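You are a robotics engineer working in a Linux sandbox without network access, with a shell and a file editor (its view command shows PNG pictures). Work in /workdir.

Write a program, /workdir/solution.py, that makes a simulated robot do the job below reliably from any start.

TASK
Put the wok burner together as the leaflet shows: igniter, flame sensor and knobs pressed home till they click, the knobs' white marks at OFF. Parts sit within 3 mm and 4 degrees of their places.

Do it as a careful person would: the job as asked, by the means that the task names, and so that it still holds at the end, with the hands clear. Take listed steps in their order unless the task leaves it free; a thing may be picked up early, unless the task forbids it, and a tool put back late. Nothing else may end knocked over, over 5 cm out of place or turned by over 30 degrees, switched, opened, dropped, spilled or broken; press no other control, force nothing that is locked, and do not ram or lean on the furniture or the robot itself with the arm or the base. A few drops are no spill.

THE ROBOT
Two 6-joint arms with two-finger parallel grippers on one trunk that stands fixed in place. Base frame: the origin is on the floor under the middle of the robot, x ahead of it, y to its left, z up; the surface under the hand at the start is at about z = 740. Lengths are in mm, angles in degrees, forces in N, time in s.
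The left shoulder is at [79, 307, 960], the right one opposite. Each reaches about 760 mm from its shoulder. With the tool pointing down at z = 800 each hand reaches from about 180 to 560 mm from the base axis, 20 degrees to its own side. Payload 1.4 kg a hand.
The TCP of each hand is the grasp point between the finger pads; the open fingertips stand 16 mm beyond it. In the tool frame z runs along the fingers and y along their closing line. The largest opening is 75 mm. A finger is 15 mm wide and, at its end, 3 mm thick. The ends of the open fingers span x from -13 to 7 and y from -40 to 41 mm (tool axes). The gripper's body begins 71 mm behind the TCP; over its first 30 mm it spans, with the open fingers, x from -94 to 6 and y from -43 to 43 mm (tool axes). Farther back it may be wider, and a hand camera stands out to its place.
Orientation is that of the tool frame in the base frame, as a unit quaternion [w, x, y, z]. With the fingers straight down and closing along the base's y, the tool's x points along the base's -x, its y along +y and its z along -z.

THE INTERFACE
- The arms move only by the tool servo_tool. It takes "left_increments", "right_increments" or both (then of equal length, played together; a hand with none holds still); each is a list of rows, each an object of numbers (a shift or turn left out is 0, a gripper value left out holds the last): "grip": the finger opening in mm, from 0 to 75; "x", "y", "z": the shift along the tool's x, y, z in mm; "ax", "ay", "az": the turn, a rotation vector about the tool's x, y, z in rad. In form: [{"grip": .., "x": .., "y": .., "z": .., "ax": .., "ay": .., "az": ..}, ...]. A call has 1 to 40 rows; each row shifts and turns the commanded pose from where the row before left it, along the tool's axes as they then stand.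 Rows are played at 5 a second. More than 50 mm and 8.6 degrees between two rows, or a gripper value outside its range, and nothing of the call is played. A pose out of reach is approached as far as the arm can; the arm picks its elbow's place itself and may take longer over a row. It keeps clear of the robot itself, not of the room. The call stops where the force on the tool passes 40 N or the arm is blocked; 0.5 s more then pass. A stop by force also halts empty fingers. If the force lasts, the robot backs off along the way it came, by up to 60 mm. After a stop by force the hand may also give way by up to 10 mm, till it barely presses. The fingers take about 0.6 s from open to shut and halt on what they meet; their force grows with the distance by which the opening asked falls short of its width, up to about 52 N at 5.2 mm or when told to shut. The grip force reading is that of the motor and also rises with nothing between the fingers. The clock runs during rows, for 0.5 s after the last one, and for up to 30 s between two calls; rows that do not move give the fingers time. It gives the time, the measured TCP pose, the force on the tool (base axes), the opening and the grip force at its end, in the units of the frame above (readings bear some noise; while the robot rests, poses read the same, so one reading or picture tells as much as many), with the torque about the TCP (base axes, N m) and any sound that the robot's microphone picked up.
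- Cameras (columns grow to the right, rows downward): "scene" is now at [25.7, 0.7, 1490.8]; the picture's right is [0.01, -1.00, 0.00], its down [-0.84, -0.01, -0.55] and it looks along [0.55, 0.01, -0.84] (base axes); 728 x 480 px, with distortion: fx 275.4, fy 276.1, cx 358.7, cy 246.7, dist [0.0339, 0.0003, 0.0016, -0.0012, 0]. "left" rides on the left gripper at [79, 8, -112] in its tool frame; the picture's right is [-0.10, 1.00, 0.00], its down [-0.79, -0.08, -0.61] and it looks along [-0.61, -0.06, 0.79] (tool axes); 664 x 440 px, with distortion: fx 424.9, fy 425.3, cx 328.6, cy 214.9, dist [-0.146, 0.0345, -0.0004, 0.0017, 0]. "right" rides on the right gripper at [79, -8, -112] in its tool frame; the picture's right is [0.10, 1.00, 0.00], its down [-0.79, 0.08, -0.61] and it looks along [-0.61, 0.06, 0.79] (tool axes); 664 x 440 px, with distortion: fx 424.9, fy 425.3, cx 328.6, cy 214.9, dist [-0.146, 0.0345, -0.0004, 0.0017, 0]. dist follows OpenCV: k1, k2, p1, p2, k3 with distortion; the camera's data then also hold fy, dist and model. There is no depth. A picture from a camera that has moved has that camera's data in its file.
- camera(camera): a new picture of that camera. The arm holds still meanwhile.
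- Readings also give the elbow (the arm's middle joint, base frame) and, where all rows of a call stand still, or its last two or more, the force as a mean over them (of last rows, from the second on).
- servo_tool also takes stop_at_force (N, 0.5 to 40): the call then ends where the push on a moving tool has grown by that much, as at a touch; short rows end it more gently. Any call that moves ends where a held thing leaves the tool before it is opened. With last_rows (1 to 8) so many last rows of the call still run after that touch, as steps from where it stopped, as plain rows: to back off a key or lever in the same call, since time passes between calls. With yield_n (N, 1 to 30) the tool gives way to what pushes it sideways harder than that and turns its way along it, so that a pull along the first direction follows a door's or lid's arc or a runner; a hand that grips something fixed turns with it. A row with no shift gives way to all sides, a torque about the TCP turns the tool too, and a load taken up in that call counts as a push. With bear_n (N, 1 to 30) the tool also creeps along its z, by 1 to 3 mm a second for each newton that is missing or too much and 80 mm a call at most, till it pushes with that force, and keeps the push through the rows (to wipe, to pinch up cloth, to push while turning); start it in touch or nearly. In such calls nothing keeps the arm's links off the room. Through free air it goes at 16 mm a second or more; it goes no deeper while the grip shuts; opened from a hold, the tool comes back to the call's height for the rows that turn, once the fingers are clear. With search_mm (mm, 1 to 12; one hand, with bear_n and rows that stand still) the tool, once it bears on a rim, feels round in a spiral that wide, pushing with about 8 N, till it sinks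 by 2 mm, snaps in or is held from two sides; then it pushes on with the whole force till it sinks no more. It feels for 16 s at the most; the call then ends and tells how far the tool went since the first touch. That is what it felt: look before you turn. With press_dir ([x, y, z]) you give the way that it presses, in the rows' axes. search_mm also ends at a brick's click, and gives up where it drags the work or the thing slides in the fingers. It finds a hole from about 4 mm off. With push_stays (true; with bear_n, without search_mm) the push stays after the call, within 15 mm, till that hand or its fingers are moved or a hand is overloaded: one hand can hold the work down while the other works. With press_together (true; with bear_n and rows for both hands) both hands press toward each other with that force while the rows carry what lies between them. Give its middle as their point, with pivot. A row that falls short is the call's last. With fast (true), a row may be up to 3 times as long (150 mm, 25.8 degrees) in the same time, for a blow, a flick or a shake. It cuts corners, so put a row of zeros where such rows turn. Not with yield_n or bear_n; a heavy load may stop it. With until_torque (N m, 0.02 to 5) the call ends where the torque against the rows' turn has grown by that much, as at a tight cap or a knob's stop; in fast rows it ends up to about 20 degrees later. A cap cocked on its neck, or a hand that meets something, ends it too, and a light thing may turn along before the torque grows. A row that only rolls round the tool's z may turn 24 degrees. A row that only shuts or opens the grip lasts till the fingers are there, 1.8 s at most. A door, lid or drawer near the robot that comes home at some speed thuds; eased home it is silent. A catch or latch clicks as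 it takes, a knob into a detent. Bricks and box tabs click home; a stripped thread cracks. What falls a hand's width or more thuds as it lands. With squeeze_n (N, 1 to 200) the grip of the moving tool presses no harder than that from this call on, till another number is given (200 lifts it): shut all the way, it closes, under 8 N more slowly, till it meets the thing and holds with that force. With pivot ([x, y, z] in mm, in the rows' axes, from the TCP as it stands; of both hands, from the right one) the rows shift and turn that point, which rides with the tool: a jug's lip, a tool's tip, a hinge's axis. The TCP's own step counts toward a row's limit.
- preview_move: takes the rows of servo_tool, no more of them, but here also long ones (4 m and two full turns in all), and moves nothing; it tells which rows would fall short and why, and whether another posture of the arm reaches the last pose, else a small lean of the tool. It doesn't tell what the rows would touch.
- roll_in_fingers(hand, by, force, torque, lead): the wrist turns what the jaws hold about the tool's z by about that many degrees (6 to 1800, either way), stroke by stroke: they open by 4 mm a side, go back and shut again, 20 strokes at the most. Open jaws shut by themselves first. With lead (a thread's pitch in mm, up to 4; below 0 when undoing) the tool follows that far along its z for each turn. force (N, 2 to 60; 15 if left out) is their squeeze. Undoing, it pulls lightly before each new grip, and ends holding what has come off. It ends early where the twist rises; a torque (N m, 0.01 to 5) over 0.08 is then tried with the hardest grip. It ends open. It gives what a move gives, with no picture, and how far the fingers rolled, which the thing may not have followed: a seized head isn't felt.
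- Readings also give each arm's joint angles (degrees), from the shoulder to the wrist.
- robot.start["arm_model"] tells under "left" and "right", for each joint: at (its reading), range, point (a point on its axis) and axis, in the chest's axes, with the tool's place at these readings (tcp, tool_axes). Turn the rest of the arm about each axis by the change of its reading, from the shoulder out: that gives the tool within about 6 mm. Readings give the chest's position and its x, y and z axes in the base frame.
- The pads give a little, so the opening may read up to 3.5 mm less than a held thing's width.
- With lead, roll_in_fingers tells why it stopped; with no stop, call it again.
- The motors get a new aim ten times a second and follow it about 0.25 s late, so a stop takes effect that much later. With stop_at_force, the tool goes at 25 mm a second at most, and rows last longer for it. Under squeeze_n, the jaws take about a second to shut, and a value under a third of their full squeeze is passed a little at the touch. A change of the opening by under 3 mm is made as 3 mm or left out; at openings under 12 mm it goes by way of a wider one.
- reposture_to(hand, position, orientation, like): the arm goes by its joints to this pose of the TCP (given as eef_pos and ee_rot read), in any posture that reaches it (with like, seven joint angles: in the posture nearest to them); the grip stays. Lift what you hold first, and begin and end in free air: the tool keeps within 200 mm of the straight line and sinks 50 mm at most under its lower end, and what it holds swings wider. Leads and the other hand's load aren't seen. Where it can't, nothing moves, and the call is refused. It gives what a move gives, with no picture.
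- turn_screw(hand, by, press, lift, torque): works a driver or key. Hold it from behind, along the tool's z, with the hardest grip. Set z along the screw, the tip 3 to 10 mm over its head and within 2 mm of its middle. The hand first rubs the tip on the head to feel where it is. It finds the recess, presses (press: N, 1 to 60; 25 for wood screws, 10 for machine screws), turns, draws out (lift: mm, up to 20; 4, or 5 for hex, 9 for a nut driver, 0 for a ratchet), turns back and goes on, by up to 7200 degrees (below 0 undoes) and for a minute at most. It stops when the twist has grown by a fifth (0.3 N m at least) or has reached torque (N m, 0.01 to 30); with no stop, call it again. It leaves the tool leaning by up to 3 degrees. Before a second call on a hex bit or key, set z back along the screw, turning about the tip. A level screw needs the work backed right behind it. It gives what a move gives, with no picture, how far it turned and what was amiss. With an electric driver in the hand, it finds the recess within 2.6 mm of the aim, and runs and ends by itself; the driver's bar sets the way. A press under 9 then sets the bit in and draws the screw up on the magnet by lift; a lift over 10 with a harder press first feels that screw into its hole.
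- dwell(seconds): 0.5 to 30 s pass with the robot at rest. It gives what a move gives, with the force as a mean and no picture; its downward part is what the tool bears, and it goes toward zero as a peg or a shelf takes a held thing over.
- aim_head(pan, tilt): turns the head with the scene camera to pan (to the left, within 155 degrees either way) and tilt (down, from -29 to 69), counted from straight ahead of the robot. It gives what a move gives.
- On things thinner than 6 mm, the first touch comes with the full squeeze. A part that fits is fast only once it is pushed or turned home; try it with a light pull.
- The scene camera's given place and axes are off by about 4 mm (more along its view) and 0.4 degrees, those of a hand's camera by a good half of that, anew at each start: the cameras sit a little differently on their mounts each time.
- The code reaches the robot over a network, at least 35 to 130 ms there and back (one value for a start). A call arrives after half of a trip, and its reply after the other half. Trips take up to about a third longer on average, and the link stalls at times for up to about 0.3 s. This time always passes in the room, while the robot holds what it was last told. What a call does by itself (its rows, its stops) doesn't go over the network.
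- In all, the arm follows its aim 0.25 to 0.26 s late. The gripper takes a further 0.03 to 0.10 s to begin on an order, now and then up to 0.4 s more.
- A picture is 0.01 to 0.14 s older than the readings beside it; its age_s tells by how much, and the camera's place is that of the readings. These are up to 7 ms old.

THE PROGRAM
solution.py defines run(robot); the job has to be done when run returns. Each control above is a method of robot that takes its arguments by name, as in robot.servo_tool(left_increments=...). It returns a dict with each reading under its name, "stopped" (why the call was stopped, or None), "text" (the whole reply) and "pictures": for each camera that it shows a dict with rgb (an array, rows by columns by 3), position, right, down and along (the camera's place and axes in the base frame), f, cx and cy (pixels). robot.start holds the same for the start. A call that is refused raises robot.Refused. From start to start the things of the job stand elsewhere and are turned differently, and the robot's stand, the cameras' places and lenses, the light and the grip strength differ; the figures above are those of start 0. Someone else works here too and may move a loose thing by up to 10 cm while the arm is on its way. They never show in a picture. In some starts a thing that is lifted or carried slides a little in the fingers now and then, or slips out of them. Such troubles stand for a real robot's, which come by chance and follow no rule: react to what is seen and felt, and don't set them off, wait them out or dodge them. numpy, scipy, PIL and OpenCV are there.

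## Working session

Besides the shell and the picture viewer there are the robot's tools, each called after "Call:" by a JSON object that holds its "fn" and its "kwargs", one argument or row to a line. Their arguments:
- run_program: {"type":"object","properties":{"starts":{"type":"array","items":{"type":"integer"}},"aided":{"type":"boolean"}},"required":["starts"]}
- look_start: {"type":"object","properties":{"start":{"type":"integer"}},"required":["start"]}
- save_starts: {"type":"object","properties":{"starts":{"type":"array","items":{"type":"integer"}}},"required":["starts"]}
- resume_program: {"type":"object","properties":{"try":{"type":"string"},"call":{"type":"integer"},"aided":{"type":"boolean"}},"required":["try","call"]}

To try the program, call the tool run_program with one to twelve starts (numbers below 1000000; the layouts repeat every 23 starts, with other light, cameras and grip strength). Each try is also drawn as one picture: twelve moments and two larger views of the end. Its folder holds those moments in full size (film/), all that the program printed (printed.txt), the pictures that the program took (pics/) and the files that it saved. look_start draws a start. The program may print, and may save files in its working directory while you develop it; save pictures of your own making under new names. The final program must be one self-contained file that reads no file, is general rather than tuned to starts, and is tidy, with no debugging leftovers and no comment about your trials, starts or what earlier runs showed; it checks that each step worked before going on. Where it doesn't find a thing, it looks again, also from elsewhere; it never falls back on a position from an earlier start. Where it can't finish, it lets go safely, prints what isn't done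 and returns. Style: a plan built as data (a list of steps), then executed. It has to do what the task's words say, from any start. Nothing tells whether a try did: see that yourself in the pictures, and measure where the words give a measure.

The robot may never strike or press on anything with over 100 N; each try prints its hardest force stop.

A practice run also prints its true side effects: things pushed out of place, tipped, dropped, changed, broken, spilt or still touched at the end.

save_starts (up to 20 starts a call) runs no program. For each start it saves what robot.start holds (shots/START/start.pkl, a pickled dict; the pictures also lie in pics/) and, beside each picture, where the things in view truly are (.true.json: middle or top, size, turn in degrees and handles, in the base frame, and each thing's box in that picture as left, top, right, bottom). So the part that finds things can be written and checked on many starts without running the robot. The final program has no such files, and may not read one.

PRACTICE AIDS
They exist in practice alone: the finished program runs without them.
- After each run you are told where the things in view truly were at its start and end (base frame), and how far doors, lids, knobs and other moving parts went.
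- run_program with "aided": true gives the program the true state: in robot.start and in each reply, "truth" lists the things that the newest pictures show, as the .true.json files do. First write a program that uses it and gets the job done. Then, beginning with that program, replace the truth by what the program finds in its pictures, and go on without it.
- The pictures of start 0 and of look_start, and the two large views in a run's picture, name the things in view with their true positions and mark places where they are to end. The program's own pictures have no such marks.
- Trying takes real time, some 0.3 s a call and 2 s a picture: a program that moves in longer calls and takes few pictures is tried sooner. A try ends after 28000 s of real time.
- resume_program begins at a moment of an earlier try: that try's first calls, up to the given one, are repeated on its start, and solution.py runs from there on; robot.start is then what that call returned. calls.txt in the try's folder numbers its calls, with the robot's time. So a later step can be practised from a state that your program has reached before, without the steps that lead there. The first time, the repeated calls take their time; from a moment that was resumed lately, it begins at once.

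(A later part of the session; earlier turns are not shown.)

```bash
cd /workdir && ls && wc -l src/*.py && cat src/a_math.py src/b_solids.py src/c_models.py
```

```text
ba0.py
dev.py
dev_survey.py
e1.py
e2.py
ed.py
ev.py
kin.py
lib0.py
meas.py
meas2.py
mk.sh
mkres.py
off.py
ov.py
pics
pl.sh
rp.py
runs
sh.sh
shots
solution.py
src
src_021
start0
states
t1.py
t2.py
t3.py
t4.py
t5.py
t6.py
t7.py
t8.py
t9.py
tmp
tools.py
tr.py
x1.py
x_drop.py
xlib.py
   84 src/a_math.py
  179 src/b_solids.py
  110 src/c_models.py
  133 src/d_picture.py
   97 src/e_belief.py
  149 src/f_arm.py
  114 src/g_motion.py
  218 src/h_scene.py
   89 src/i_planner.py
  209 src/j_hands.py
  106 src/k_job.py
   14 src/zz_rec.py
 1502 total
import functools
import itertools
import math
from collections import namedtuple

import cv2
import numpy as np
from scipy.sparse.csgraph import shortest_path
from scipy.spatial import ConvexHull
from scipy.spatial.transform import Rotation

# Lengths are in mm and forces in N. A pose is a 4 x 4 matrix.
TABLE = 740.0
UP = np.array([0.0, 0.0, 1.0])


class Failed(Exception):
    """A step did not work out."""


# ---------------------------------------------------------------- poses

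def rot(vector):
    return cv2.Rodrigues(np.asarray(vector, float))[0]


def rotvec(matrix):
    return Rotation.from_matrix(matrix[:3, :3]).as_rotvec()


def pose(place=(0, 0, 0), axes=None, yaw=0.0):
    out = np.eye(4)
    out[:3, :3] = rot(UP * math.radians(yaw)) if axes is None else axes
    out[:3, 3] = place
    return out


def inv(frame):
    axes = frame[:3, :3].T
    return pose(-axes @ frame[:3, 3], axes)


def apply(frame, points):
    return np.asarray(points, float) @ frame[:3, :3].T + frame[:3, 3]


def nudged(frame, twist):
    """The pose shifted by twist[:3] and turned about its own origin by twist[3:]."""
    return pose(frame[:3, 3] + twist[:3], rot(twist[3:]) @ frame[:3, :3])


def shifted(frame, shift):
    return pose(frame[:3, 3] + shift, frame[:3, :3])


def gap(start, end):
    """The twist that nudges start to end."""
    return np.r_[end[:3, 3] - start[:3, 3], rotvec(end[:3, :3] @ start[:3, :3].T)]


def yaw_of(frame):
    return math.degrees(math.atan2(frame[1, 0], frame[0, 0]))


def tilt_of(frame):
    return math.degrees(math.acos(np.clip(frame[2, 2], -1, 1)))


def wrap(degrees):
    return (degrees + 180) % 360 - 180


def heading(degrees):
    return np.array([math.cos(math.radians(degrees)), math.sin(math.radians(degrees)), 0.0])


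def unit(vectors):
    return vectors / np.maximum(np.linalg.norm(vectors, axis=-1, keepdims=True), 1e-9)


def tool_pose(place, yaw, lean):
    """Fingers down, leaning by `lean` degrees towards the heading `yaw`, closing level."""
    axes = rot(UP * math.radians(yaw)) @ rot([0, -math.radians(lean), 0]) @ np.diag([-1.0, 1.0, -1.0])
    return pose(place, axes)


# ---------------------------------------------------------------- solids and their edges

BLACK, WARM, GREEN, WHITE, METAL, HIDDEN = range(6)


def edge_rows(points, along, face_a, face_b, rounding, look):
    """Edge samples: point, direction, normals of the two faces, rounding radius, look."""
    count = len(points)
    columns = [np.broadcast_to(v, (count, 3)) for v in (points, along, face_a, face_b)]
    return np.c_[np.hstack(columns), np.full(count, rounding), np.full(count, look)]


def spread(length):
    count = int(3 + 1.31 * math.sqrt(length))
    return (np.arange(count)[:, None] + 0.5) / count


class Tube:
    """An upright cylinder, hollow if it has a bore."""

    def __init__(self, radius, low, high, look, bore=0.0, at=(0, 0), rounding=0.8):
        self.radius, self.low, self.high, self.bore = radius, low, high, bore
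        self.look, self.rounding, self.at = look, rounding, np.array([*at, 0.0])

    def edges(self):
        rows = []
        for radius, side in ((self.radius, 1), (self.bore, -1)):
            if radius:
                turn = 2 * np.pi * spread(50 * radius)
                out = np.c_[np.cos(turn), np.sin(turn), 0 * turn]
                for height, face in ((self.high, UP), (self.low, -UP)):
                    rows.append(edge_rows(self.at + radius * out + height * UP, np.cross(UP, out),
                                          side * out, face, self.rounding, self.look))
        return np.vstack(rows)

    def flanks(self, eye):
        """The two lines where the wall turns away from the eye."""
        towards = (eye - self.at) * [1, 1, 0]
        cosine = min(self.radius / max(np.linalg.norm(towards), 1e-6), 0.999)
        towards = unit(towards)
        heights = self.low + 1 + (self.high - self.low - 2) * spread(self.high - self.low)
        rows = []
        for side in (1, -1):
            out = cosine * towards + side * math.sqrt(1 - cosine ** 2) * np.cross(UP, towards)
            rows.append(edge_rows(self.at + self.radius * out + heights * UP, UP, unit(out + 0.2 * towards),
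                                  unit(out - 0.2 * towards), 0.0, self.look))
        return np.vstack(rows)

    def blocks(self, points, eye):
        """Which lines from the points to the eye pass through the solid."""
        start, way = points - self.at, eye - points
        rise = np.where(np.abs(way[:, 2]) < 1e-6, 1e-6, way[:, 2])
        ends = np.sort((np.array([self.low, self.high]) - start[:, 2:]) / rise[:, None], axis=1).clip(0, 1)
        a, b, c = (way[:, :2] ** 2).sum(1) + 1e-9, (start * way)[:, :2].sum(1), (start[:, :2] ** 2).sum(1)
        t = np.c_[ends, np.clip(-b / a, ends[:, 0], ends[:, 1])]
        square = a[:, None] * t * t + 2 * b[:, None] * t + c[:, None]
        return (ends[:, 1] > ends[:, 0]) & (square.min(1) < self.radius ** 2) & (square.max(1) > self.bore ** 2)

    def distance(self, points):
        local = points - self.at
        radial = np.hypot(local[:, 0], local[:, 1])
        sideways = np.maximum(radial - self.radius, self.bore - radial if self.bore else -np.inf)
        return np.maximum(sideways, np.maximum(local[:, 2] - self.high, self.low - local[:, 2]))


class Hull:
    """A convex solid around some corners."""

    def __init__(self, corners, look, rounding=0.8):
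        self.corners, self.look, self.rounding = np.asarray(corners, float), look, rounding
        self.hull = ConvexHull(self.corners)
        self.planes = self.hull.equations[np.unique(self.hull.equations.round(4), axis=0, return_index=True)[1]]

    def edges(self):
        rows = {}
        for face, corners in enumerate(self.hull.simplices):
            for k, other in enumerate(self.hull.neighbors[face]):
                one, two = self.hull.equations[[face, other], :3]
                ends = tuple(sorted(np.delete(corners, k)))
                if one @ two < 0.995:
                    a, b = self.corners[list(ends)]
                    points = a + (b - a) * (0.06 + 0.88 * spread(np.linalg.norm(b - a)))
                    rows[ends] = edge_rows(points, unit(b - a), one, two, self.rounding, self.look)
        return np.vstack([rows[ends] for ends in sorted(rows)])

    def blocks(self, points, eye):
        height = points @ self.planes[:, :3].T + self.planes[:, 3]
        slope = (eye - points) @ self.planes[:, :3].T
        cross = -height / np.where(np.abs(slope) < 1e-9, 1e-9, slope)
        return np.where(slope < -1e-9, cross, 0).max(1).clip(0) < np.where(slope >= -1e-9, cross, 1).min(1).clip(None, 1)

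    def distance(self, points):
        return (points @ self.planes[:, :3].T + self.planes[:, 3]).max(1)


def box(half_x, half_y, low, high, look, frame=np.eye(4), rounding=0.8):
    corners = list(itertools.product((-half_x, half_x), (-half_y, half_y), (low, high)))
    return Hull(apply(frame, corners), look, rounding)


def stroke(corners, facing, look):
    """The border of a flat patch; seen from the side that it faces, the patch lies on the left."""
    corners, rows = np.asarray(corners, float), []
    for a, b in zip(corners, corners[1:]):
        along = unit(b - a)
        out = unit(np.cross(along, facing))
        points = a + (b - a) * (0.05 + 0.9 * spread(np.linalg.norm(b - a)))
        rows.append(edge_rows(points, along, unit(0.01 * out + facing), unit(0.01 * out - facing), 0.0, look))
    return np.vstack(rows)


def rectangle(x0, x1, y0, y1, height, look):
    return stroke([(x, y, height) for x, y in ((x0, y0), (x1, y0), (x1, y1), (x0, y1), (x0, y0))], UP, look)


Contour = namedtuple("Contour", "place along out look is_outline")


class Shape:
    """Solids and painted borders that belong together, true to within `tolerance`."""

    def __init__(self, solids, borders=(), tolerance=0.15):
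        self.solids, self.tolerance = solids, tolerance
        shown = [solid for solid in solids if solid.look != HIDDEN]
        self.tubes = [solid for solid in shown if isinstance(solid, Tube) and solid.high - solid.low > 4]
        self.rows = np.vstack([solid.edges() for solid in shown] + list(borders))
        self.points = np.vstack([solid.edges() for solid in solids] + list(borders))[:, :3]
        self.middle = (self.points.min(0) + self.points.max(0)) / 2
        self.reach = np.linalg.norm(self.points - self.middle, axis=1).max() + 3
        self.top = self.points[:, 2].max()

    def contour(self, frame, others=()):
        """The edge points that an eye at the origin sees of the shape at `frame`, among other placed shapes."""
        eye = inv(frame)[:3, 3]
        rows = np.vstack([self.rows] + [tube.flanks(eye) for tube in self.tubes])
        point, along, one, two = (rows[:, k:k + 3] for k in (0, 3, 6, 9))
        sight, look = unit(eye - point), rows[:, 13].astype(int)
        facing = np.c_[(one * sight).sum(1), (two * sight).sum(1)]
        is_outline = facing.min(1) < 0.08
        middle, out = unit(one + two), unit(np.cross(along, sight))
        out *= np.where((out * middle).sum(1) < 0, -1, 1)[:, None]
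        bulge = np.where(is_outline[:, None], out, middle)
        place = point + rows[:, 12:13] * (bulge - middle / np.maximum((one * middle).sum(1), 0.3)[:, None])
        before, beside = apply(frame, point + 0.5 * bulge + 0.8 * sight), apply(frame, point + 1.5 * out)
        keep = np.flatnonzero((facing.max(1) > 0.03) & (np.abs((along * sight).sum(1)) < 0.95))
        for other, other_frame in [(self, frame), *others]:
            back = inv(other_frame)
            keep = keep[~other.blocks(apply(back, before[keep]), back[:3, 3])]
            is_outline[keep] &= ~other.blocks(apply(back, 3 * beside[keep]), back[:3, 3], look[keep])
        return Contour(apply(frame, place[keep]), along[keep] @ frame[:3, :3].T, out[keep] @ frame[:3, :3].T,
                       look[keep], (is_outline & (look != METAL))[keep])

    def blocks(self, points, eye, looks=None):
        """Which lines from the points to the eye meet a solid (of their own look, if looks are given)."""
        way = eye - points
        t = (((self.middle - points) * way).sum(1) / (way * way).sum(1)).clip(0, 1)
        near = np.linalg.norm(points + t[:, None] * way - self.middle, axis=1) < self.reach
        out = np.zeros(len(points), bool)
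        for solid in self.solids:
            asked = near if looks is None else near & (looks == solid.look)
            if asked.any():
                out[asked] |= solid.blocks(points[asked], eye)
        return out

    def distance(self, points):
        return min(solid.distance(points).min() for solid in self.solids)


def clearance(shape, frame, other, other_frame):
    """Roughly the gap between two placed shapes; below zero where they overlap."""
    relative = inv(other_frame) @ frame
    apart = np.linalg.norm(apply(relative, shape.middle) - other.middle) - shape.reach - other.reach
    if apart > 10:
        return apart
    return min(other.distance(apply(relative, shape.points)), shape.distance(apply(inv(relative), other.points)))


# ---------------------------------------------------------------- the things of the job and the hand

PLATE = 70.0
BASE_HALF = np.array([130.0, 145.0, 0.0])
BURNER = np.array([0.0, 30.0, 0.0])
SLOTS = [pose(BURNER + 105 * heading(turn) + PLATE * UP, yaw=turn) for turn in (45, 135, 225, 315)]
SPINDLES = [pose((x, -110, 74)) for x in (-55, 55)]
BASE = Shape([box(*BASE_HALF[:2], 10, PLATE - 0.3, HIDDEN), Tube(20, PLATE, 77, METAL, 0, BURNER[:2], 1.5),
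              Tube(9.8, PLATE, 82, WHITE, 6.2, (-72, 30)), Tube(9.8, PLATE, 82, WARM, 6.2, (72, 30))]
             + [box(18.5, 9.5, 0, 16, BLACK, slot) for slot in SLOTS]
             + [Tube(4, 74, 86, WARM, 0, spindle[:2, 3]) for spindle in SPINDLES]
             + [Tube(9, PLATE, 74, METAL, 0, spindle[:2, 3]) for spindle in SPINDLES],
             [rectangle(x, x + 99.3, -138, -72.7, PLATE, WHITE) for x in (-121.2, 21.9)])

TRAY_HALF, TRAY_FLOOR, TRAY_TO_EDGE = np.array([135.0, 159.5]), 4.0, 205.0
TRAY = Shape([box(130, 155, 0, TRAY_FLOOR - 0.3, HIDDEN)]
             + [box(2, 155, 0, 9.5, HIDDEN, pose((x, 0, 0))) for x in (-132, 132)]
             + [box(130, 2, 0, 9.5, HIDDEN, pose((0, y, 0))) for y in (-156.5, 156.5)],
             [rectangle(-135, 135, -159.5, 159.5, 10, GREEN)], tolerance=1.0)

# A grip: the width between the fingers, how low their tips go on the part, how far the tips reach past the spot that
# they hold, where that spot lies on the part, and the hand's headings that suit it.
Grip = namedtuple("Grip", "width floor depth spot turns", defaults=((0, 0), (0,)))
ANY_TURN, LENGTHWISE = tuple(range(0, 360, 15)), (0, 180)
SLOT_GRIP = Grip(19, 3.0, 9)

# A kind of part: `entry` is how deep it sinks into its seat, `clicks` whether it has to be pressed home, and `stored`
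# its shape together with the holder that it stands in on the tray.
Kind = namedtuple("Kind", "name shape grips entry is_round clicks stored", defaults=(True, False, None))


def pin(name, look, tip):
    top = [Tube(4, 29, 31, METAL, rounding=0.3), Tube(tip, 31, 42, METAL)]
    return Kind(name, Shape([Tube(6, 0, 29, look), *top]), [Grip(12, 16, 8)], 12, clicks=True,
                stored=Shape([Tube(6, 11, 29, look), *top, Tube(10, 0, 12, METAL, 7)]))


IGNITER, SENSOR = pin("igniter", WHITE, 1.6), pin("flame sensor", WARM, 2.9)
BODY = Kind("burner body", Shape([Tube(52, 0, 15.5, METAL), Tube(52, 15.5, 16, WHITE, rounding=0.2),
                                  Tube(37, 16, 23, METAL, 33), Tube(11, 16, 36, METAL, rounding=2)]),
            [Grip(22, 19, 9)], 7)
OUTER_CROWN = Kind("outer crown", Shape([Tube(52, 0, 17, WARM, 38)]), [Grip(14, 9, 5, (0, y)) for y in (-45, 45)], 7)
CAP_RING = Kind("outer cap ring", Shape([Tube(54, 7, 13, BLACK, 32.7), Tube(37, 0, 7, BLACK, 32.7)]),
                [Grip(21, 2, 7, (0, y)) for y in (-43.5, 43.5)], 7)
INNER_CROWN = Kind("inner crown", Shape([Tube(19, 0, 28, WARM, 12.4)]), [Grip(38, 15, 7)], 20)
INNER_CAP = Kind("inner cap", Shape([Tube(21, 7, 13.4, BLACK), Tube(11, 0, 7, BLACK)]), [Grip(42, 3.5, 7)], 7)
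POST_AND_ARM = [box(14.8, 6, 0, 66, BLACK, rounding=0.6),
                Hull([(x, y, z) for x, heights in ((-14.8, (46, 65.8)), (-60.3, (55.8, 62.7)))
                      for z in heights for y in (-6, 6)], BLACK, 0.6)]
SUPPORT = Kind("pan support", Shape(POST_AND_ARM),
               [Grip(12, 38, 16, (0, 0), LENGTHWISE), Grip(12, 43, 14, (-20, 0), LENGTHWISE)], 16, False,
               stored=Shape(POST_AND_ARM + [box(18.6, 9.7, 0, 16, METAL)]))
KNOB = Kind("knob", Shape([Tube(21, 0, 12.3, BLACK), box(6.4, 19.6, 10, 30, BLACK, rounding=2)],
                          [rectangle(-1.7, 1.7, 2.6, 18.6, 30, WHITE)]),
            [Grip(13, 15, 9, (0, 0), (90, 270)), Grip(39, 17, 5, (0, 0), LENGTHWISE),
             Grip(42, 2.5, 6, (0, 0), ANY_TURN)], 12, False, True)

# A seat: the kind of part that belongs there, the kind that it rests on (None for the base), and its pose from there.
Seat = namedtuple("Seat", "kind on local")
SEATS = ([Seat(IGNITER, None, pose((-72, 30, PLATE))), Seat(SENSOR, None, pose((72, 30, PLATE))),
          Seat(BODY, None, pose(BURNER + PLATE * UP)), Seat(OUTER_CROWN, BODY, pose(16 * UP)),
          Seat(CAP_RING, OUTER_CROWN, pose(10 * UP)), Seat(INNER_CROWN, BODY, pose(16 * UP)),
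          Seat(INNER_CAP, INNER_CROWN, pose(21 * UP))]
         + [Seat(SUPPORT, None, slot) for slot in SLOTS] + [Seat(KNOB, None, spindle) for spindle in SPINDLES])
BARE_SPOTS = [(0, -110, PLATE), (-108, 30, PLATE), (108, 30, PLATE), (0, 122, PLATE)]

FINGERTIP = 15.5
# Levels of a finger in the tool frame: z, its far and near x, and its thickness.
FINGER = [(FINGERTIP, -4, 7, 2), (8, -11, 8, 3), (-18, -30, 9.2, 6.5), (-47, -55, 9.5, 19), (-72, -70, 10, 26)]
CARRIAGE = box(56, 68, -105, -54, BLACK, pose((-44, 0, 0)))
WRIST = box(45, 45, -220, -105, HIDDEN, pose((-44, 0, 0)))
CAMERA = box(22, 30, -26, 8, HIDDEN, pose((79, 0, -112), rot([0, -0.66, 0])))
HAND = Shape([CARRIAGE, WRIST, CAMERA])


def finger_solids(opening, margin):
    return [Hull([(x, side * (opening / 2 + y), z + margin) for z, far, near, thick in levels
                  for x in (far - margin, near + margin) for y in (-margin, thick + margin)], BLACK)
            for side in (1, -1) for levels in (FINGER[:3], FINGER[2:])]


@functools.lru_cache(None)
def finger_bulk(opening):
    return Shape(finger_solids(opening, 0))


@functools.lru_cache(None)
def hand_shadow(opening):
    """What the hand hides from its own camera."""
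    return Shape(finger_solids(opening, 1.2) + [CARRIAGE])


def finger_borders(opening):
    far = np.array([(-10.1, 0, 9), (-20.4, 0, -4), (-28.9, 0, -18), (-38.5, 0, -33)])
    near = np.array([(8.5, 1.5, 10), (8.2, 2.9, 5), (8.1, 5.3, -9), (9.2, 6.5, -18), (9.3, 12.8, -33)])
    borders = []
    for side in (1, -1):
        for corners, facing in [(near[::-side], (1, 0, 0))] + [(far[::side], (0, -side, 0))] * (opening > 25):
            borders.append(stroke((corners + [0, opening / 2, 0]) * [1, side, 1], facing, BLACK))
    return Shape([], borders)


def grip_pose(grip, turn, lean):
    """The tool's pose in the frame of the part that it holds."""
    tool = tool_pose((0, 0, 0), turn, lean)
    spot = apply(tool, (1.5 - 0.42 * grip.depth, 0, FINGERTIP - grip.depth))
    lowest = apply(tool, (FINGER[0][2], 0, FINGERTIP))
    return shifted(tool, (*(grip.spot - spot[:2]), grip.floor - lowest[2]))
```

```bash
cd /workdir && cat src/d_picture.py src/e_belief.py src/f_arm.py
```

```text
# ---------------------------------------------------------------- pictures (all poses are in the camera's frame)

Fit = namedtuple("Fit", "frame information pull score count evidence")


def tints(colour):
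    """Lightness, warmth and greenness."""
    red, green, blue = np.moveaxis(colour, -1, 0)
    total = red + green + blue + 30
    return np.stack([np.log(total), (red - blue) / total, (green - np.maximum(red, blue)) / total], axis=-1)


def likeness(look, inside, outside):
    """From 0 to 1: how well the tints on both sides suit the outline of a thing of that look."""
    light, warm, green = np.moveaxis(inside - outside, -1, 0)
    white = np.where(outside[..., 2] > 0.05, np.minimum(-15 * green, 5 * light + 1.7), np.maximum(5 * light, -3 * light))
    return np.select([look == BLACK, look == WARM, look == GREEN], [-4 * light, 12 * warm, 25 * green], white).clip(0, 1)


class Picture:
    def __init__(self, shot):
        self.rgb = cv2.GaussianBlur(np.asarray(shot["rgb"], np.float32), (0, 0), 0.6)
        self.focal = np.array([shot["f"], shot.get("fy", shot["f"])])
        self.centre = np.array([shot["cx"], shot["cy"]])
        self.dist = np.asarray(shot.get("dist", np.zeros(5)), float)
        self.size = np.array(self.rgb.shape[1::-1])
        self.tints = tints(self.rgb)
        self.free = np.pad(np.ones(self.size[::-1] - 4, np.uint8), 2)

    def project(self, points):
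        depth = np.maximum(points[..., 2], 1e-3)
        x, y = np.clip(points[..., 0] / depth, -1.3, 1.3), np.clip(points[..., 1] / depth, -1.0, 1.0)
        k1, k2, p1, p2, k3 = self.dist
        r = x * x + y * y
        scale = 1 + r * (k1 + r * (k2 + r * k3))
        return np.stack([x * scale + 2 * p1 * x * y + p2 * (r + 2 * x * x),
                         y * scale + p1 * (r + 2 * y * y) + 2 * p2 * x * y], axis=-1) * self.focal + self.centre

    def contains(self, points, margin=4):
        pixels = self.project(points)
        return ((pixels > margin) & (pixels < self.size - 1 - margin)).all(-1) & (points[..., 2] > 20)

    def mask(self, shape, frame):
        for solid in shape.solids:
            pixels = self.project(apply(frame, solid.edges()[:, :3]))
            cv2.fillConvexPoly(self.free, cv2.convexHull(pixels.astype(np.int32)), 0)

    def rate(self, shape, frame, twists, depth):
        """How well the colours `depth` inside and outside of the shape's outline suit each nudge of the frame."""
        contour = shape.contour(frame)
        chosen = np.flatnonzero(contour.is_outline)
        chosen = chosen[::len(chosen) // 70 + 1]
        look, turns = contour.look[chosen], Rotation.from_rotvec(twists[:, 3:]).as_matrix()
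        found, free = [], 1
        for side in (-1, 1):
            arms = contour.place[chosen] + side * depth * contour.out[chosen] - frame[:3, 3]
            pixels = self.project(arms @ turns.transpose(0, 2, 1) + (frame[:3, 3] + twists[:, :3])[:, None])
            u, v = np.moveaxis((pixels + 0.5).clip(0, self.size - 1).astype(int), -1, 0)
            found.append(self.tints[v, u])
            free = free * self.free[v, u]
        coloured = np.maximum(found[0][..., 1] / 0.1, found[0][..., 2] / 0.04)
        own = np.select([look == WARM, look == GREEN], [found[0][..., 1] / 0.1, 1], 2 - coloured).clip(0, 1)
        return (likeness(look, *found) * own * free).sum(1) / np.maximum(free.sum(1), 0.6 * len(chosen) + 1)

    def slopes(self, contour, origin):
        """For each edge point: its pixel, its outward normal, and how far a twist moves it along that normal."""
        pixels = self.project(contour.place)
        moves = np.stack([self.project(contour.place + 0.1 * axis) - pixels for axis in np.eye(3)], axis=2) / 0.1
        normals = unit(np.einsum("nij,nj->ni", moves, contour.along)[:, ::-1] * [-1, 1])
        slopes = np.einsum("ni,nij->nj", normals, moves)
        side = np.where((slopes * contour.out).sum(1) < 0, -1, 1)[:, None]
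        return pixels, normals * side, np.c_[slopes, np.cross(contour.place - origin, slopes)] * side

    def nearest_edges(self, contour, pixels, normals, scale):
        """Along each normal: the offset of the most likely edge, and how likely it is."""
        steps = np.arange(-int(3 * scale) - 3, int(3 * scale) + 4.0)
        line = pixels[:, None] + steps[:, None] * normals[:, None]
        aside = 1.3 * normals[:, None, ::-1] * [-1, 1]
        strips = [cv2.remap(self.rgb, (line + k * aside).astype(np.float32), None, cv2.INTER_LINEAR,
                            borderMode=cv2.BORDER_REPLICATE) for k in (-1, 0, 1)]
        colour = sum(strips) / 3
        step = np.linalg.norm(colour[:, 1:-3] - colour[:, 3:-1], axis=2)
        sideways = np.linalg.norm(strips[0] - strips[2], axis=2)[:, 2:-2]
        contrast = np.maximum(step - 0.7 * sideways, 0) ** 2 / (colour.mean(2)[:, 2:-2] + 12)
        suits = likeness(contour.look[:, None], tints(colour[:, :-4]), tints(colour[:, 4:]))
        match = contrast / (contrast + 1.5) * np.where(contour.is_outline[:, None], suits, 0.4)
        before, here, after = step[:, :-2], step[:, 1:-1], step[:, 2:]
        offsets = steps[3:-3] + (0.5 * (before - after) / np.minimum(before - 2 * here + after, -1e-6)).clip(-0.5, 0.5)
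        weights = match[:, 1:-1] * (here >= before) * (here > after) * np.exp(-0.5 * (offsets / scale) ** 2)
        best = np.arange(len(pixels)), weights.argmax(1)
        return offsets[best], weights[best]

    def visible(self, shape, frame, others):
        contour = shape.contour(frame, others)
        keep = self.contains(contour.place)
        return Contour(*(column[keep] for column in contour))

    def fit(self, shape, expected, covariance, others, frame, scale):
        """Draws the shape from `frame` onto the edges, first from `scale` pixels away, mindful of what was expected."""
        drawn = None
        for scale in [*np.geomspace(scale, 1.3, 2 + int(2.5 * math.log(scale))), 1.3]:
            if drawn is None or np.abs(gap(drawn, frame) * [1, 1, 1, 50, 50, 50]).max() > 1:
                drawn, contour = frame, self.visible(shape, frame, others)
            if len(contour.place) < 8:
                return Fit(frame, np.zeros((6, 6)), np.zeros(6), 0.0, 0, 0.0)
            moved = contour._replace(place=apply(frame @ inv(drawn), contour.place))
            pixels, normals, slopes = self.slopes(moved, frame[:3, 3])
            offsets, weights = self.nearest_edges(contour, pixels, normals, scale)
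            trust = weights / (0.5 * scale ** 2 + shape.tolerance ** 2 * (slopes[:, :3] ** 2).sum(1))
            information = slopes.T @ (slopes * trust[:, None])
            pull = slopes.T @ (trust * offsets) + information @ gap(expected, frame)
            twist = covariance @ np.linalg.solve(np.eye(6) + information @ covariance, pull)
            frame = nudged(expected, twist)
        found, count = np.minimum(weights / 0.5, 1), contour.is_outline.sum()
        return Fit(frame, information, pull - information @ twist, found[contour.is_outline].sum() / (count + 2), count,
                   found.sum())

    def follow(self, shape, expected, covariance, others):
        """The best fit near the expected pose; where that is vague, poses are tried at random first."""
        slopes = self.slopes(self.visible(shape, expected, others), expected[:3, 3])[2]
        doubt = math.sqrt(((slopes @ covariance) * slopes).sum() / max(len(slopes), 1))
        fits = [self.fit(shape, expected, covariance, others, expected, np.clip(1.5 * doubt, 2, 8))]
        if doubt > 2 and fits[0].score < 0.8:
            values, vectors = np.linalg.eigh(covariance)
            draws = np.random.default_rng(0).normal(0, 1.4, (2500, 6))
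            twists = (draws * np.sqrt(values.clip(0))) @ vectors.T
            scale = np.clip(0.4 * doubt, 3, 6)
            ratings = self.rate(shape, expected, twists, scale * expected[2, 3] / self.focal[0])
            for k in np.argsort(0.002 * (draws ** 2).sum(1) - ratings)[:3]:
                fits.append(self.fit(shape, expected, covariance, others, nudged(expected, twists[k]), scale))
        return max(fits, key=lambda fit: fit.evidence)


# ---------------------------------------------------------------- what is believed about poses

def sigmas(shift, turn):
    """Six standard deviations, from one or three in mm and one or three in degrees."""
    return np.r_[np.broadcast_to(shift, 3), np.radians(np.broadcast_to(turn, 3))]


def carried(slopes, arm):
    """How a frame moves that rides at the offset `arm` on a frame that moves by `slopes`."""
    return np.vstack([slopes[:3] + np.cross(slopes[3:].T, arm).T, slopes[3:]])


def turned(frame):
    return np.kron(np.eye(2), frame[:3, :3])


class Belief:
    """A Kalman filter over the small corrections to every pose and to the arms' readings."""

    def __init__(self):
        self.mean, self.covariance = np.zeros(0), np.zeros((0, 0))

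    def reserve(self, deviations):
        index = np.arange(len(deviations)) + len(self.mean)
        self.mean = np.r_[self.mean, np.zeros(len(index))]
        self.covariance = np.pad(self.covariance, (0, len(index)))
        self.fade(index, 0.0, deviations)
        return index

    def fade(self, index, kept, deviations):
        """Forgets all but the share `kept` of what is known about these corrections."""
        self.mean[index] *= kept
        self.covariance[index] *= kept
        self.covariance[:, index] *= kept
        self.covariance[index, index] += (1 - kept ** 2) * np.square(deviations)

    def learn(self, observe, fit, noise):
        """Takes in a fit of the pose that observe() gives together with its slopes."""
        prior = self.mean
        for _ in range(3):
            frame, slopes = observe()
            spread = slopes @ self.covariance @ slopes.T + noise
            gain = self.covariance @ slopes.T @ np.linalg.inv(np.eye(6) + fit.information @ spread)
            self.mean = prior + gain @ (fit.pull - fit.information @ (gap(fit.frame, frame) + slopes @ (prior - self.mean)))
        covariance = self.covariance - gain @ fit.information @ slopes @ self.covariance
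        self.covariance = (covariance + covariance.T) / 2

    def locate(self):
        """The root of all poses: the robot's base frame."""
        return np.eye(4), np.zeros((6, len(self.mean)))


class Thing:
    """A shape whose pose is estimated relative to what carries it."""

    def __init__(self, belief, shape, kind=None):
        self.belief, self.shape, self.kind = belief, shape, kind
        self.is_round = bool(kind and kind.is_round)
        self.index = belief.reserve(np.zeros(6))
        self.parent, self.anchor, self.score = None, np.eye(4), None
        self.was_seen = self.has_clicked = False

    def put(self, parent, anchor, deviations):
        self.parent, self.anchor = parent, anchor
        self.belief.fade(self.index, 0.0, deviations)

    def local(self):
        return nudged(self.anchor, self.belief.mean[self.index])

    def locate(self):
        """The pose, and how it changes with the belief's corrections."""
        outer, slopes = self.parent.locate()
        frame = outer @ self.local()
        slopes = carried(slopes, frame[:3, 3] - outer[:3, 3])
        slopes[:, self.index] += turned(outer)
        return frame, slopes

    def frame(self):
        return self.locate()[0]

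    def relative_to(self, other):
        (frame, slopes), (outer, outer_slopes) = self.locate(), other.locate()
        return inv(outer) @ frame, turned(outer).T @ (slopes - carried(outer_slopes, frame[:3, 3] - outer[:3, 3]))

    def attach(self, parent):
        change = np.eye(len(self.belief.mean))
        self.anchor, change[self.index] = self.relative_to(parent)
        self.parent = parent
        self.belief.mean[self.index] = 0
        self.belief.covariance = change @ self.belief.covariance @ change.T

    def loosen(self, deviations, about=(0, 0, 0)):
        """Allows for a move along and around the parent's axes, through the thing's own point `about`."""
        moves = carried(np.diag(deviations), -self.local()[:3, :3] @ about)
        self.belief.covariance[np.ix_(self.index, self.index)] += moves @ moves.T


# ---------------------------------------------------------------- the arms

JOINTS = [0, 1, 3, 4, 5, 6]
STIFFNESS = np.array([80, 80, 80, 10, 10, 10.0]) * 1000
DRIFT, SWIVEL_PLAY = sigmas(1.0, 0.25), math.radians(0.11)
MOST_INWARD, LEAST_BENT = np.radians([67, 18])


def angle_about(axis, start, end):
    start, end = start - axis * (axis @ start), end - axis * (axis @ end)
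    return math.atan2(np.linalg.det([axis, start, end]), start @ end)


class Chain:
    """Kinematics: a swivel, three parallel hinges, and two wrist joints whose axes meet."""

    def __init__(self, model, chest):
        self.at, self.limits = np.radians(model["at"])[JOINTS], np.radians(model["range"])[JOINTS]
        self.points = np.array(model["point"])[JOINTS] + chest
        self.axes = unit(np.array(model["axis"])[JOINTS])
        self.tool = pose(model["tcp"] + chest, Rotation.from_matrix(np.transpose(model["tool_axes"])).as_matrix())
        self.wrist = self.points[4] + self.axes[4] * (self.axes[4] @ (self.points[5] - self.points[4]))
        self.limits += np.radians([3, -3])
        self.limits[0, 1], self.limits[2, 0] = MOST_INWARD, LEAST_BENT

    def forward(self, joints):
        """The tool's pose, and each joint's place and axis."""
        frame, points, axes = np.eye(4), [], []
        for point, axis, turn in zip(self.points, self.axes, joints - self.at):
            points.append(apply(frame, point))
            axes.append(frame[:3, :3] @ axis)
            turning = rot(axis * turn)
            frame = frame @ pose(point - turning @ point, turning)
        return frame @ self.tool, np.array(points), np.array(axes)

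    def jacobian(self, joints):
        tool, points, axes = self.forward(joints)
        return np.c_[np.cross(axes, tool[:3, 3] - points), axes].T

    def weight(self, joints):
        """Roughly the torque in N m that the arm's own weight puts on each joint."""
        tool, points, axes = self.forward(joints)
        centres = [points[0], points[1:3].mean(0), points[2:4].mean(0), *points[3:5], apply(tool, (-44, 0, -100))]
        moments = np.cross(np.array(centres) - points[:, None], -UP) * np.array([0, 13, 10, 4, 4, 8])[:, None]
        return np.triu(np.einsum("ij,ikj->ik", axes, moments)).sum(1) / 1000

    def inverse(self, tool):
        """The joint angles for a pose, or None where it is out of reach."""
        (swivel, hinge, _, _, side, roll), (foot, shoulder, elbow, knuckle) = self.axes, self.points[:4]
        motion, turns = tool @ inv(self.tool), np.zeros(6)
        wrist = apply(motion, self.wrist) - foot
        turns[0] = angle_about(swivel, self.wrist - foot, wrist)
        back = rot(-swivel * turns[0])
        rest = back @ motion[:3, :3]
        turns[4] = math.acos(np.clip(hinge @ rest @ roll, -1, 1)) * np.sign(angle_about(side, hinge, roll))
        turns[4] -= angle_about(side, hinge, roll)
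        bent = rot(side * turns[4])
        pitch = angle_about(hinge, bent @ roll, rest @ roll)
        turns[5] = angle_about(roll, side, (rot(hinge * pitch) @ bent).T @ rest @ side)
        reach = foot + back @ wrist + rot(hinge * pitch) @ (knuckle - self.wrist) - shoulder
        upper, lower = elbow - shoulder, knuckle - elbow
        cosine = (reach @ reach - upper @ upper - lower @ lower) / (2 * math.sqrt((upper @ upper) * (lower @ lower)))
        if abs(cosine) > 1:
            return None
        turns[2] = math.acos(cosine) - angle_about(hinge, upper, lower)
        turns[1] = angle_about(hinge, upper + rot(hinge * turns[2]) @ lower, reach)
        turns[3] = pitch - turns[1] - turns[2]
        joints = (self.at + turns + math.pi) % (2 * math.pi) - math.pi
        return joints if ((joints > self.limits[:, 0]) & (joints < self.limits[:, 1])).all() else None


class Arm:
    """One arm: its readings, the pose that it was last told (`aim`), and where its tool truly is."""

    def __init__(self, robot, belief, side):
        self.belief, self.side, self.load = belief, side, None
        self.chain = Chain(robot.start["arm_model"][side], np.array(robot.start["chest position"]))
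        self.offsets = belief.reserve(np.radians(np.full(6, 1.3)))
        self.sag = belief.reserve(np.radians([0, 0.12, 0.15, 0.5, 0.5, 0]))
        self.drift = belief.reserve(DRIFT)
        self.joints, self.swivel = self.chain.at, 0.0
        self.note(robot.start)
        self.aim = self.reading
        shot = robot.start["pictures"][side]
        axes = Rotation.from_matrix(np.c_[shot["right"], shot["down"], shot["along"]]).as_matrix()
        self.camera, self.fingers = Thing(belief, None), Thing(belief, None)
        self.camera.put(self, inv(self.reading) @ pose(shot["position"], axes), sigmas(2.0, 0.25))
        self.fingers.put(self, np.eye(4), np.zeros(6))

    def note(self, reply):
        turn = Rotation.from_quat(np.roll(reply[self.side + "_ee_rot"], -1))
        self.reading = pose(reply[self.side + "_eef_pos"], turn.as_matrix())
        self.opening = max(reply[self.side + "_opening"], 0.0)
        before, self.joints = self.joints, np.radians(reply[self.side + "_joint angles"])[JOINTS]
        self.belief.fade(self.drift, math.exp(-np.linalg.norm(self.joints - before) / 0.5), DRIFT)
        motor = math.radians(self.outward(apply(self.reading @ inv(self.chain.tool), self.chain.wrist)))
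        self.swivel = np.clip(self.swivel, motor - SWIVEL_PLAY, motor + SWIVEL_PLAY)
        self.slack = np.r_[(self.swivel - motor) * self.chain.axes[0, 2], np.zeros(5)]
        self.bends = self.chain.jacobian(self.joints), self.chain.weight(self.joints)

    def error(self, joints, weight):
        """The motion that takes the tool from where it is read to where it is, at these joint angles."""
        bent = joints + self.slack + self.belief.mean[self.offsets] + self.belief.mean[self.sag] * weight
        return self.chain.forward(bent)[0] @ inv(self.chain.forward(joints)[0])

    def locate(self):
        jacobian, weight = self.bends
        slopes = np.zeros((6, len(self.belief.mean)))
        slopes[:, self.offsets], slopes[:, self.sag], slopes[:, self.drift] = jacobian, jacobian * weight, np.eye(6)
        return nudged(self.error(self.joints, weight) @ self.reading, self.belief.mean[self.drift]), slopes

    def frame(self):
        return self.locate()[0]

    def reading_for(self, tool):
        """What the readings will be when the tool is truly at this pose."""
        joints = self.chain.inverse(tool)
        joints = self.joints if joints is None else joints
        return inv(self.error(joints, self.chain.weight(joints))) @ tool

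    def leaning(self, reading, force):
        """The aim that makes the soft joints push with this force while the tool stays at that reading."""
        joints = self.chain.inverse(reading)
        joints = self.joints if joints is None else joints
        bent = joints + self.chain.jacobian(joints)[:3].T @ force / STIFFNESS
        return self.chain.forward(bent)[0] @ inv(self.chain.forward(joints)[0]) @ reading

    def outward(self, place):
        """The heading from the arm's foot to a place."""
        away = place - self.chain.points[0]
        return math.degrees(math.atan2(away[1], away[0]))

    def in_reach(self, reading):
        """The pose, moved towards or away from the arm's foot, or else turned a little, till it is in reach."""
        outward = heading(self.outward(reading[:3, 3]))
        turns = [0 * UP] + [size * axis for size in (0.1, 0.25) for axis in (np.cross(outward, UP), UP, -UP)]
        for turn, way in itertools.product(turns, sorted(range(-300, 300, 2), key=abs)):
            moved = nudged(reading, np.r_[way * outward, turn])
            if self.chain.inverse(moved) is not None:
                return moved
        raise Failed("a pose is out of reach")

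    def nearest(self, tool):
        """The pose or one close to it that the tool can truly take; None if there is none."""
        outward = heading(self.outward(tool[:3, 3]))
        near = (shifted(tool, way * outward) for way in (0, -3, 3, -6, -10, -15, -20))
        return next((moved for moved in near if self.chain.inverse(self.reading_for(moved)) is not None), None)
```

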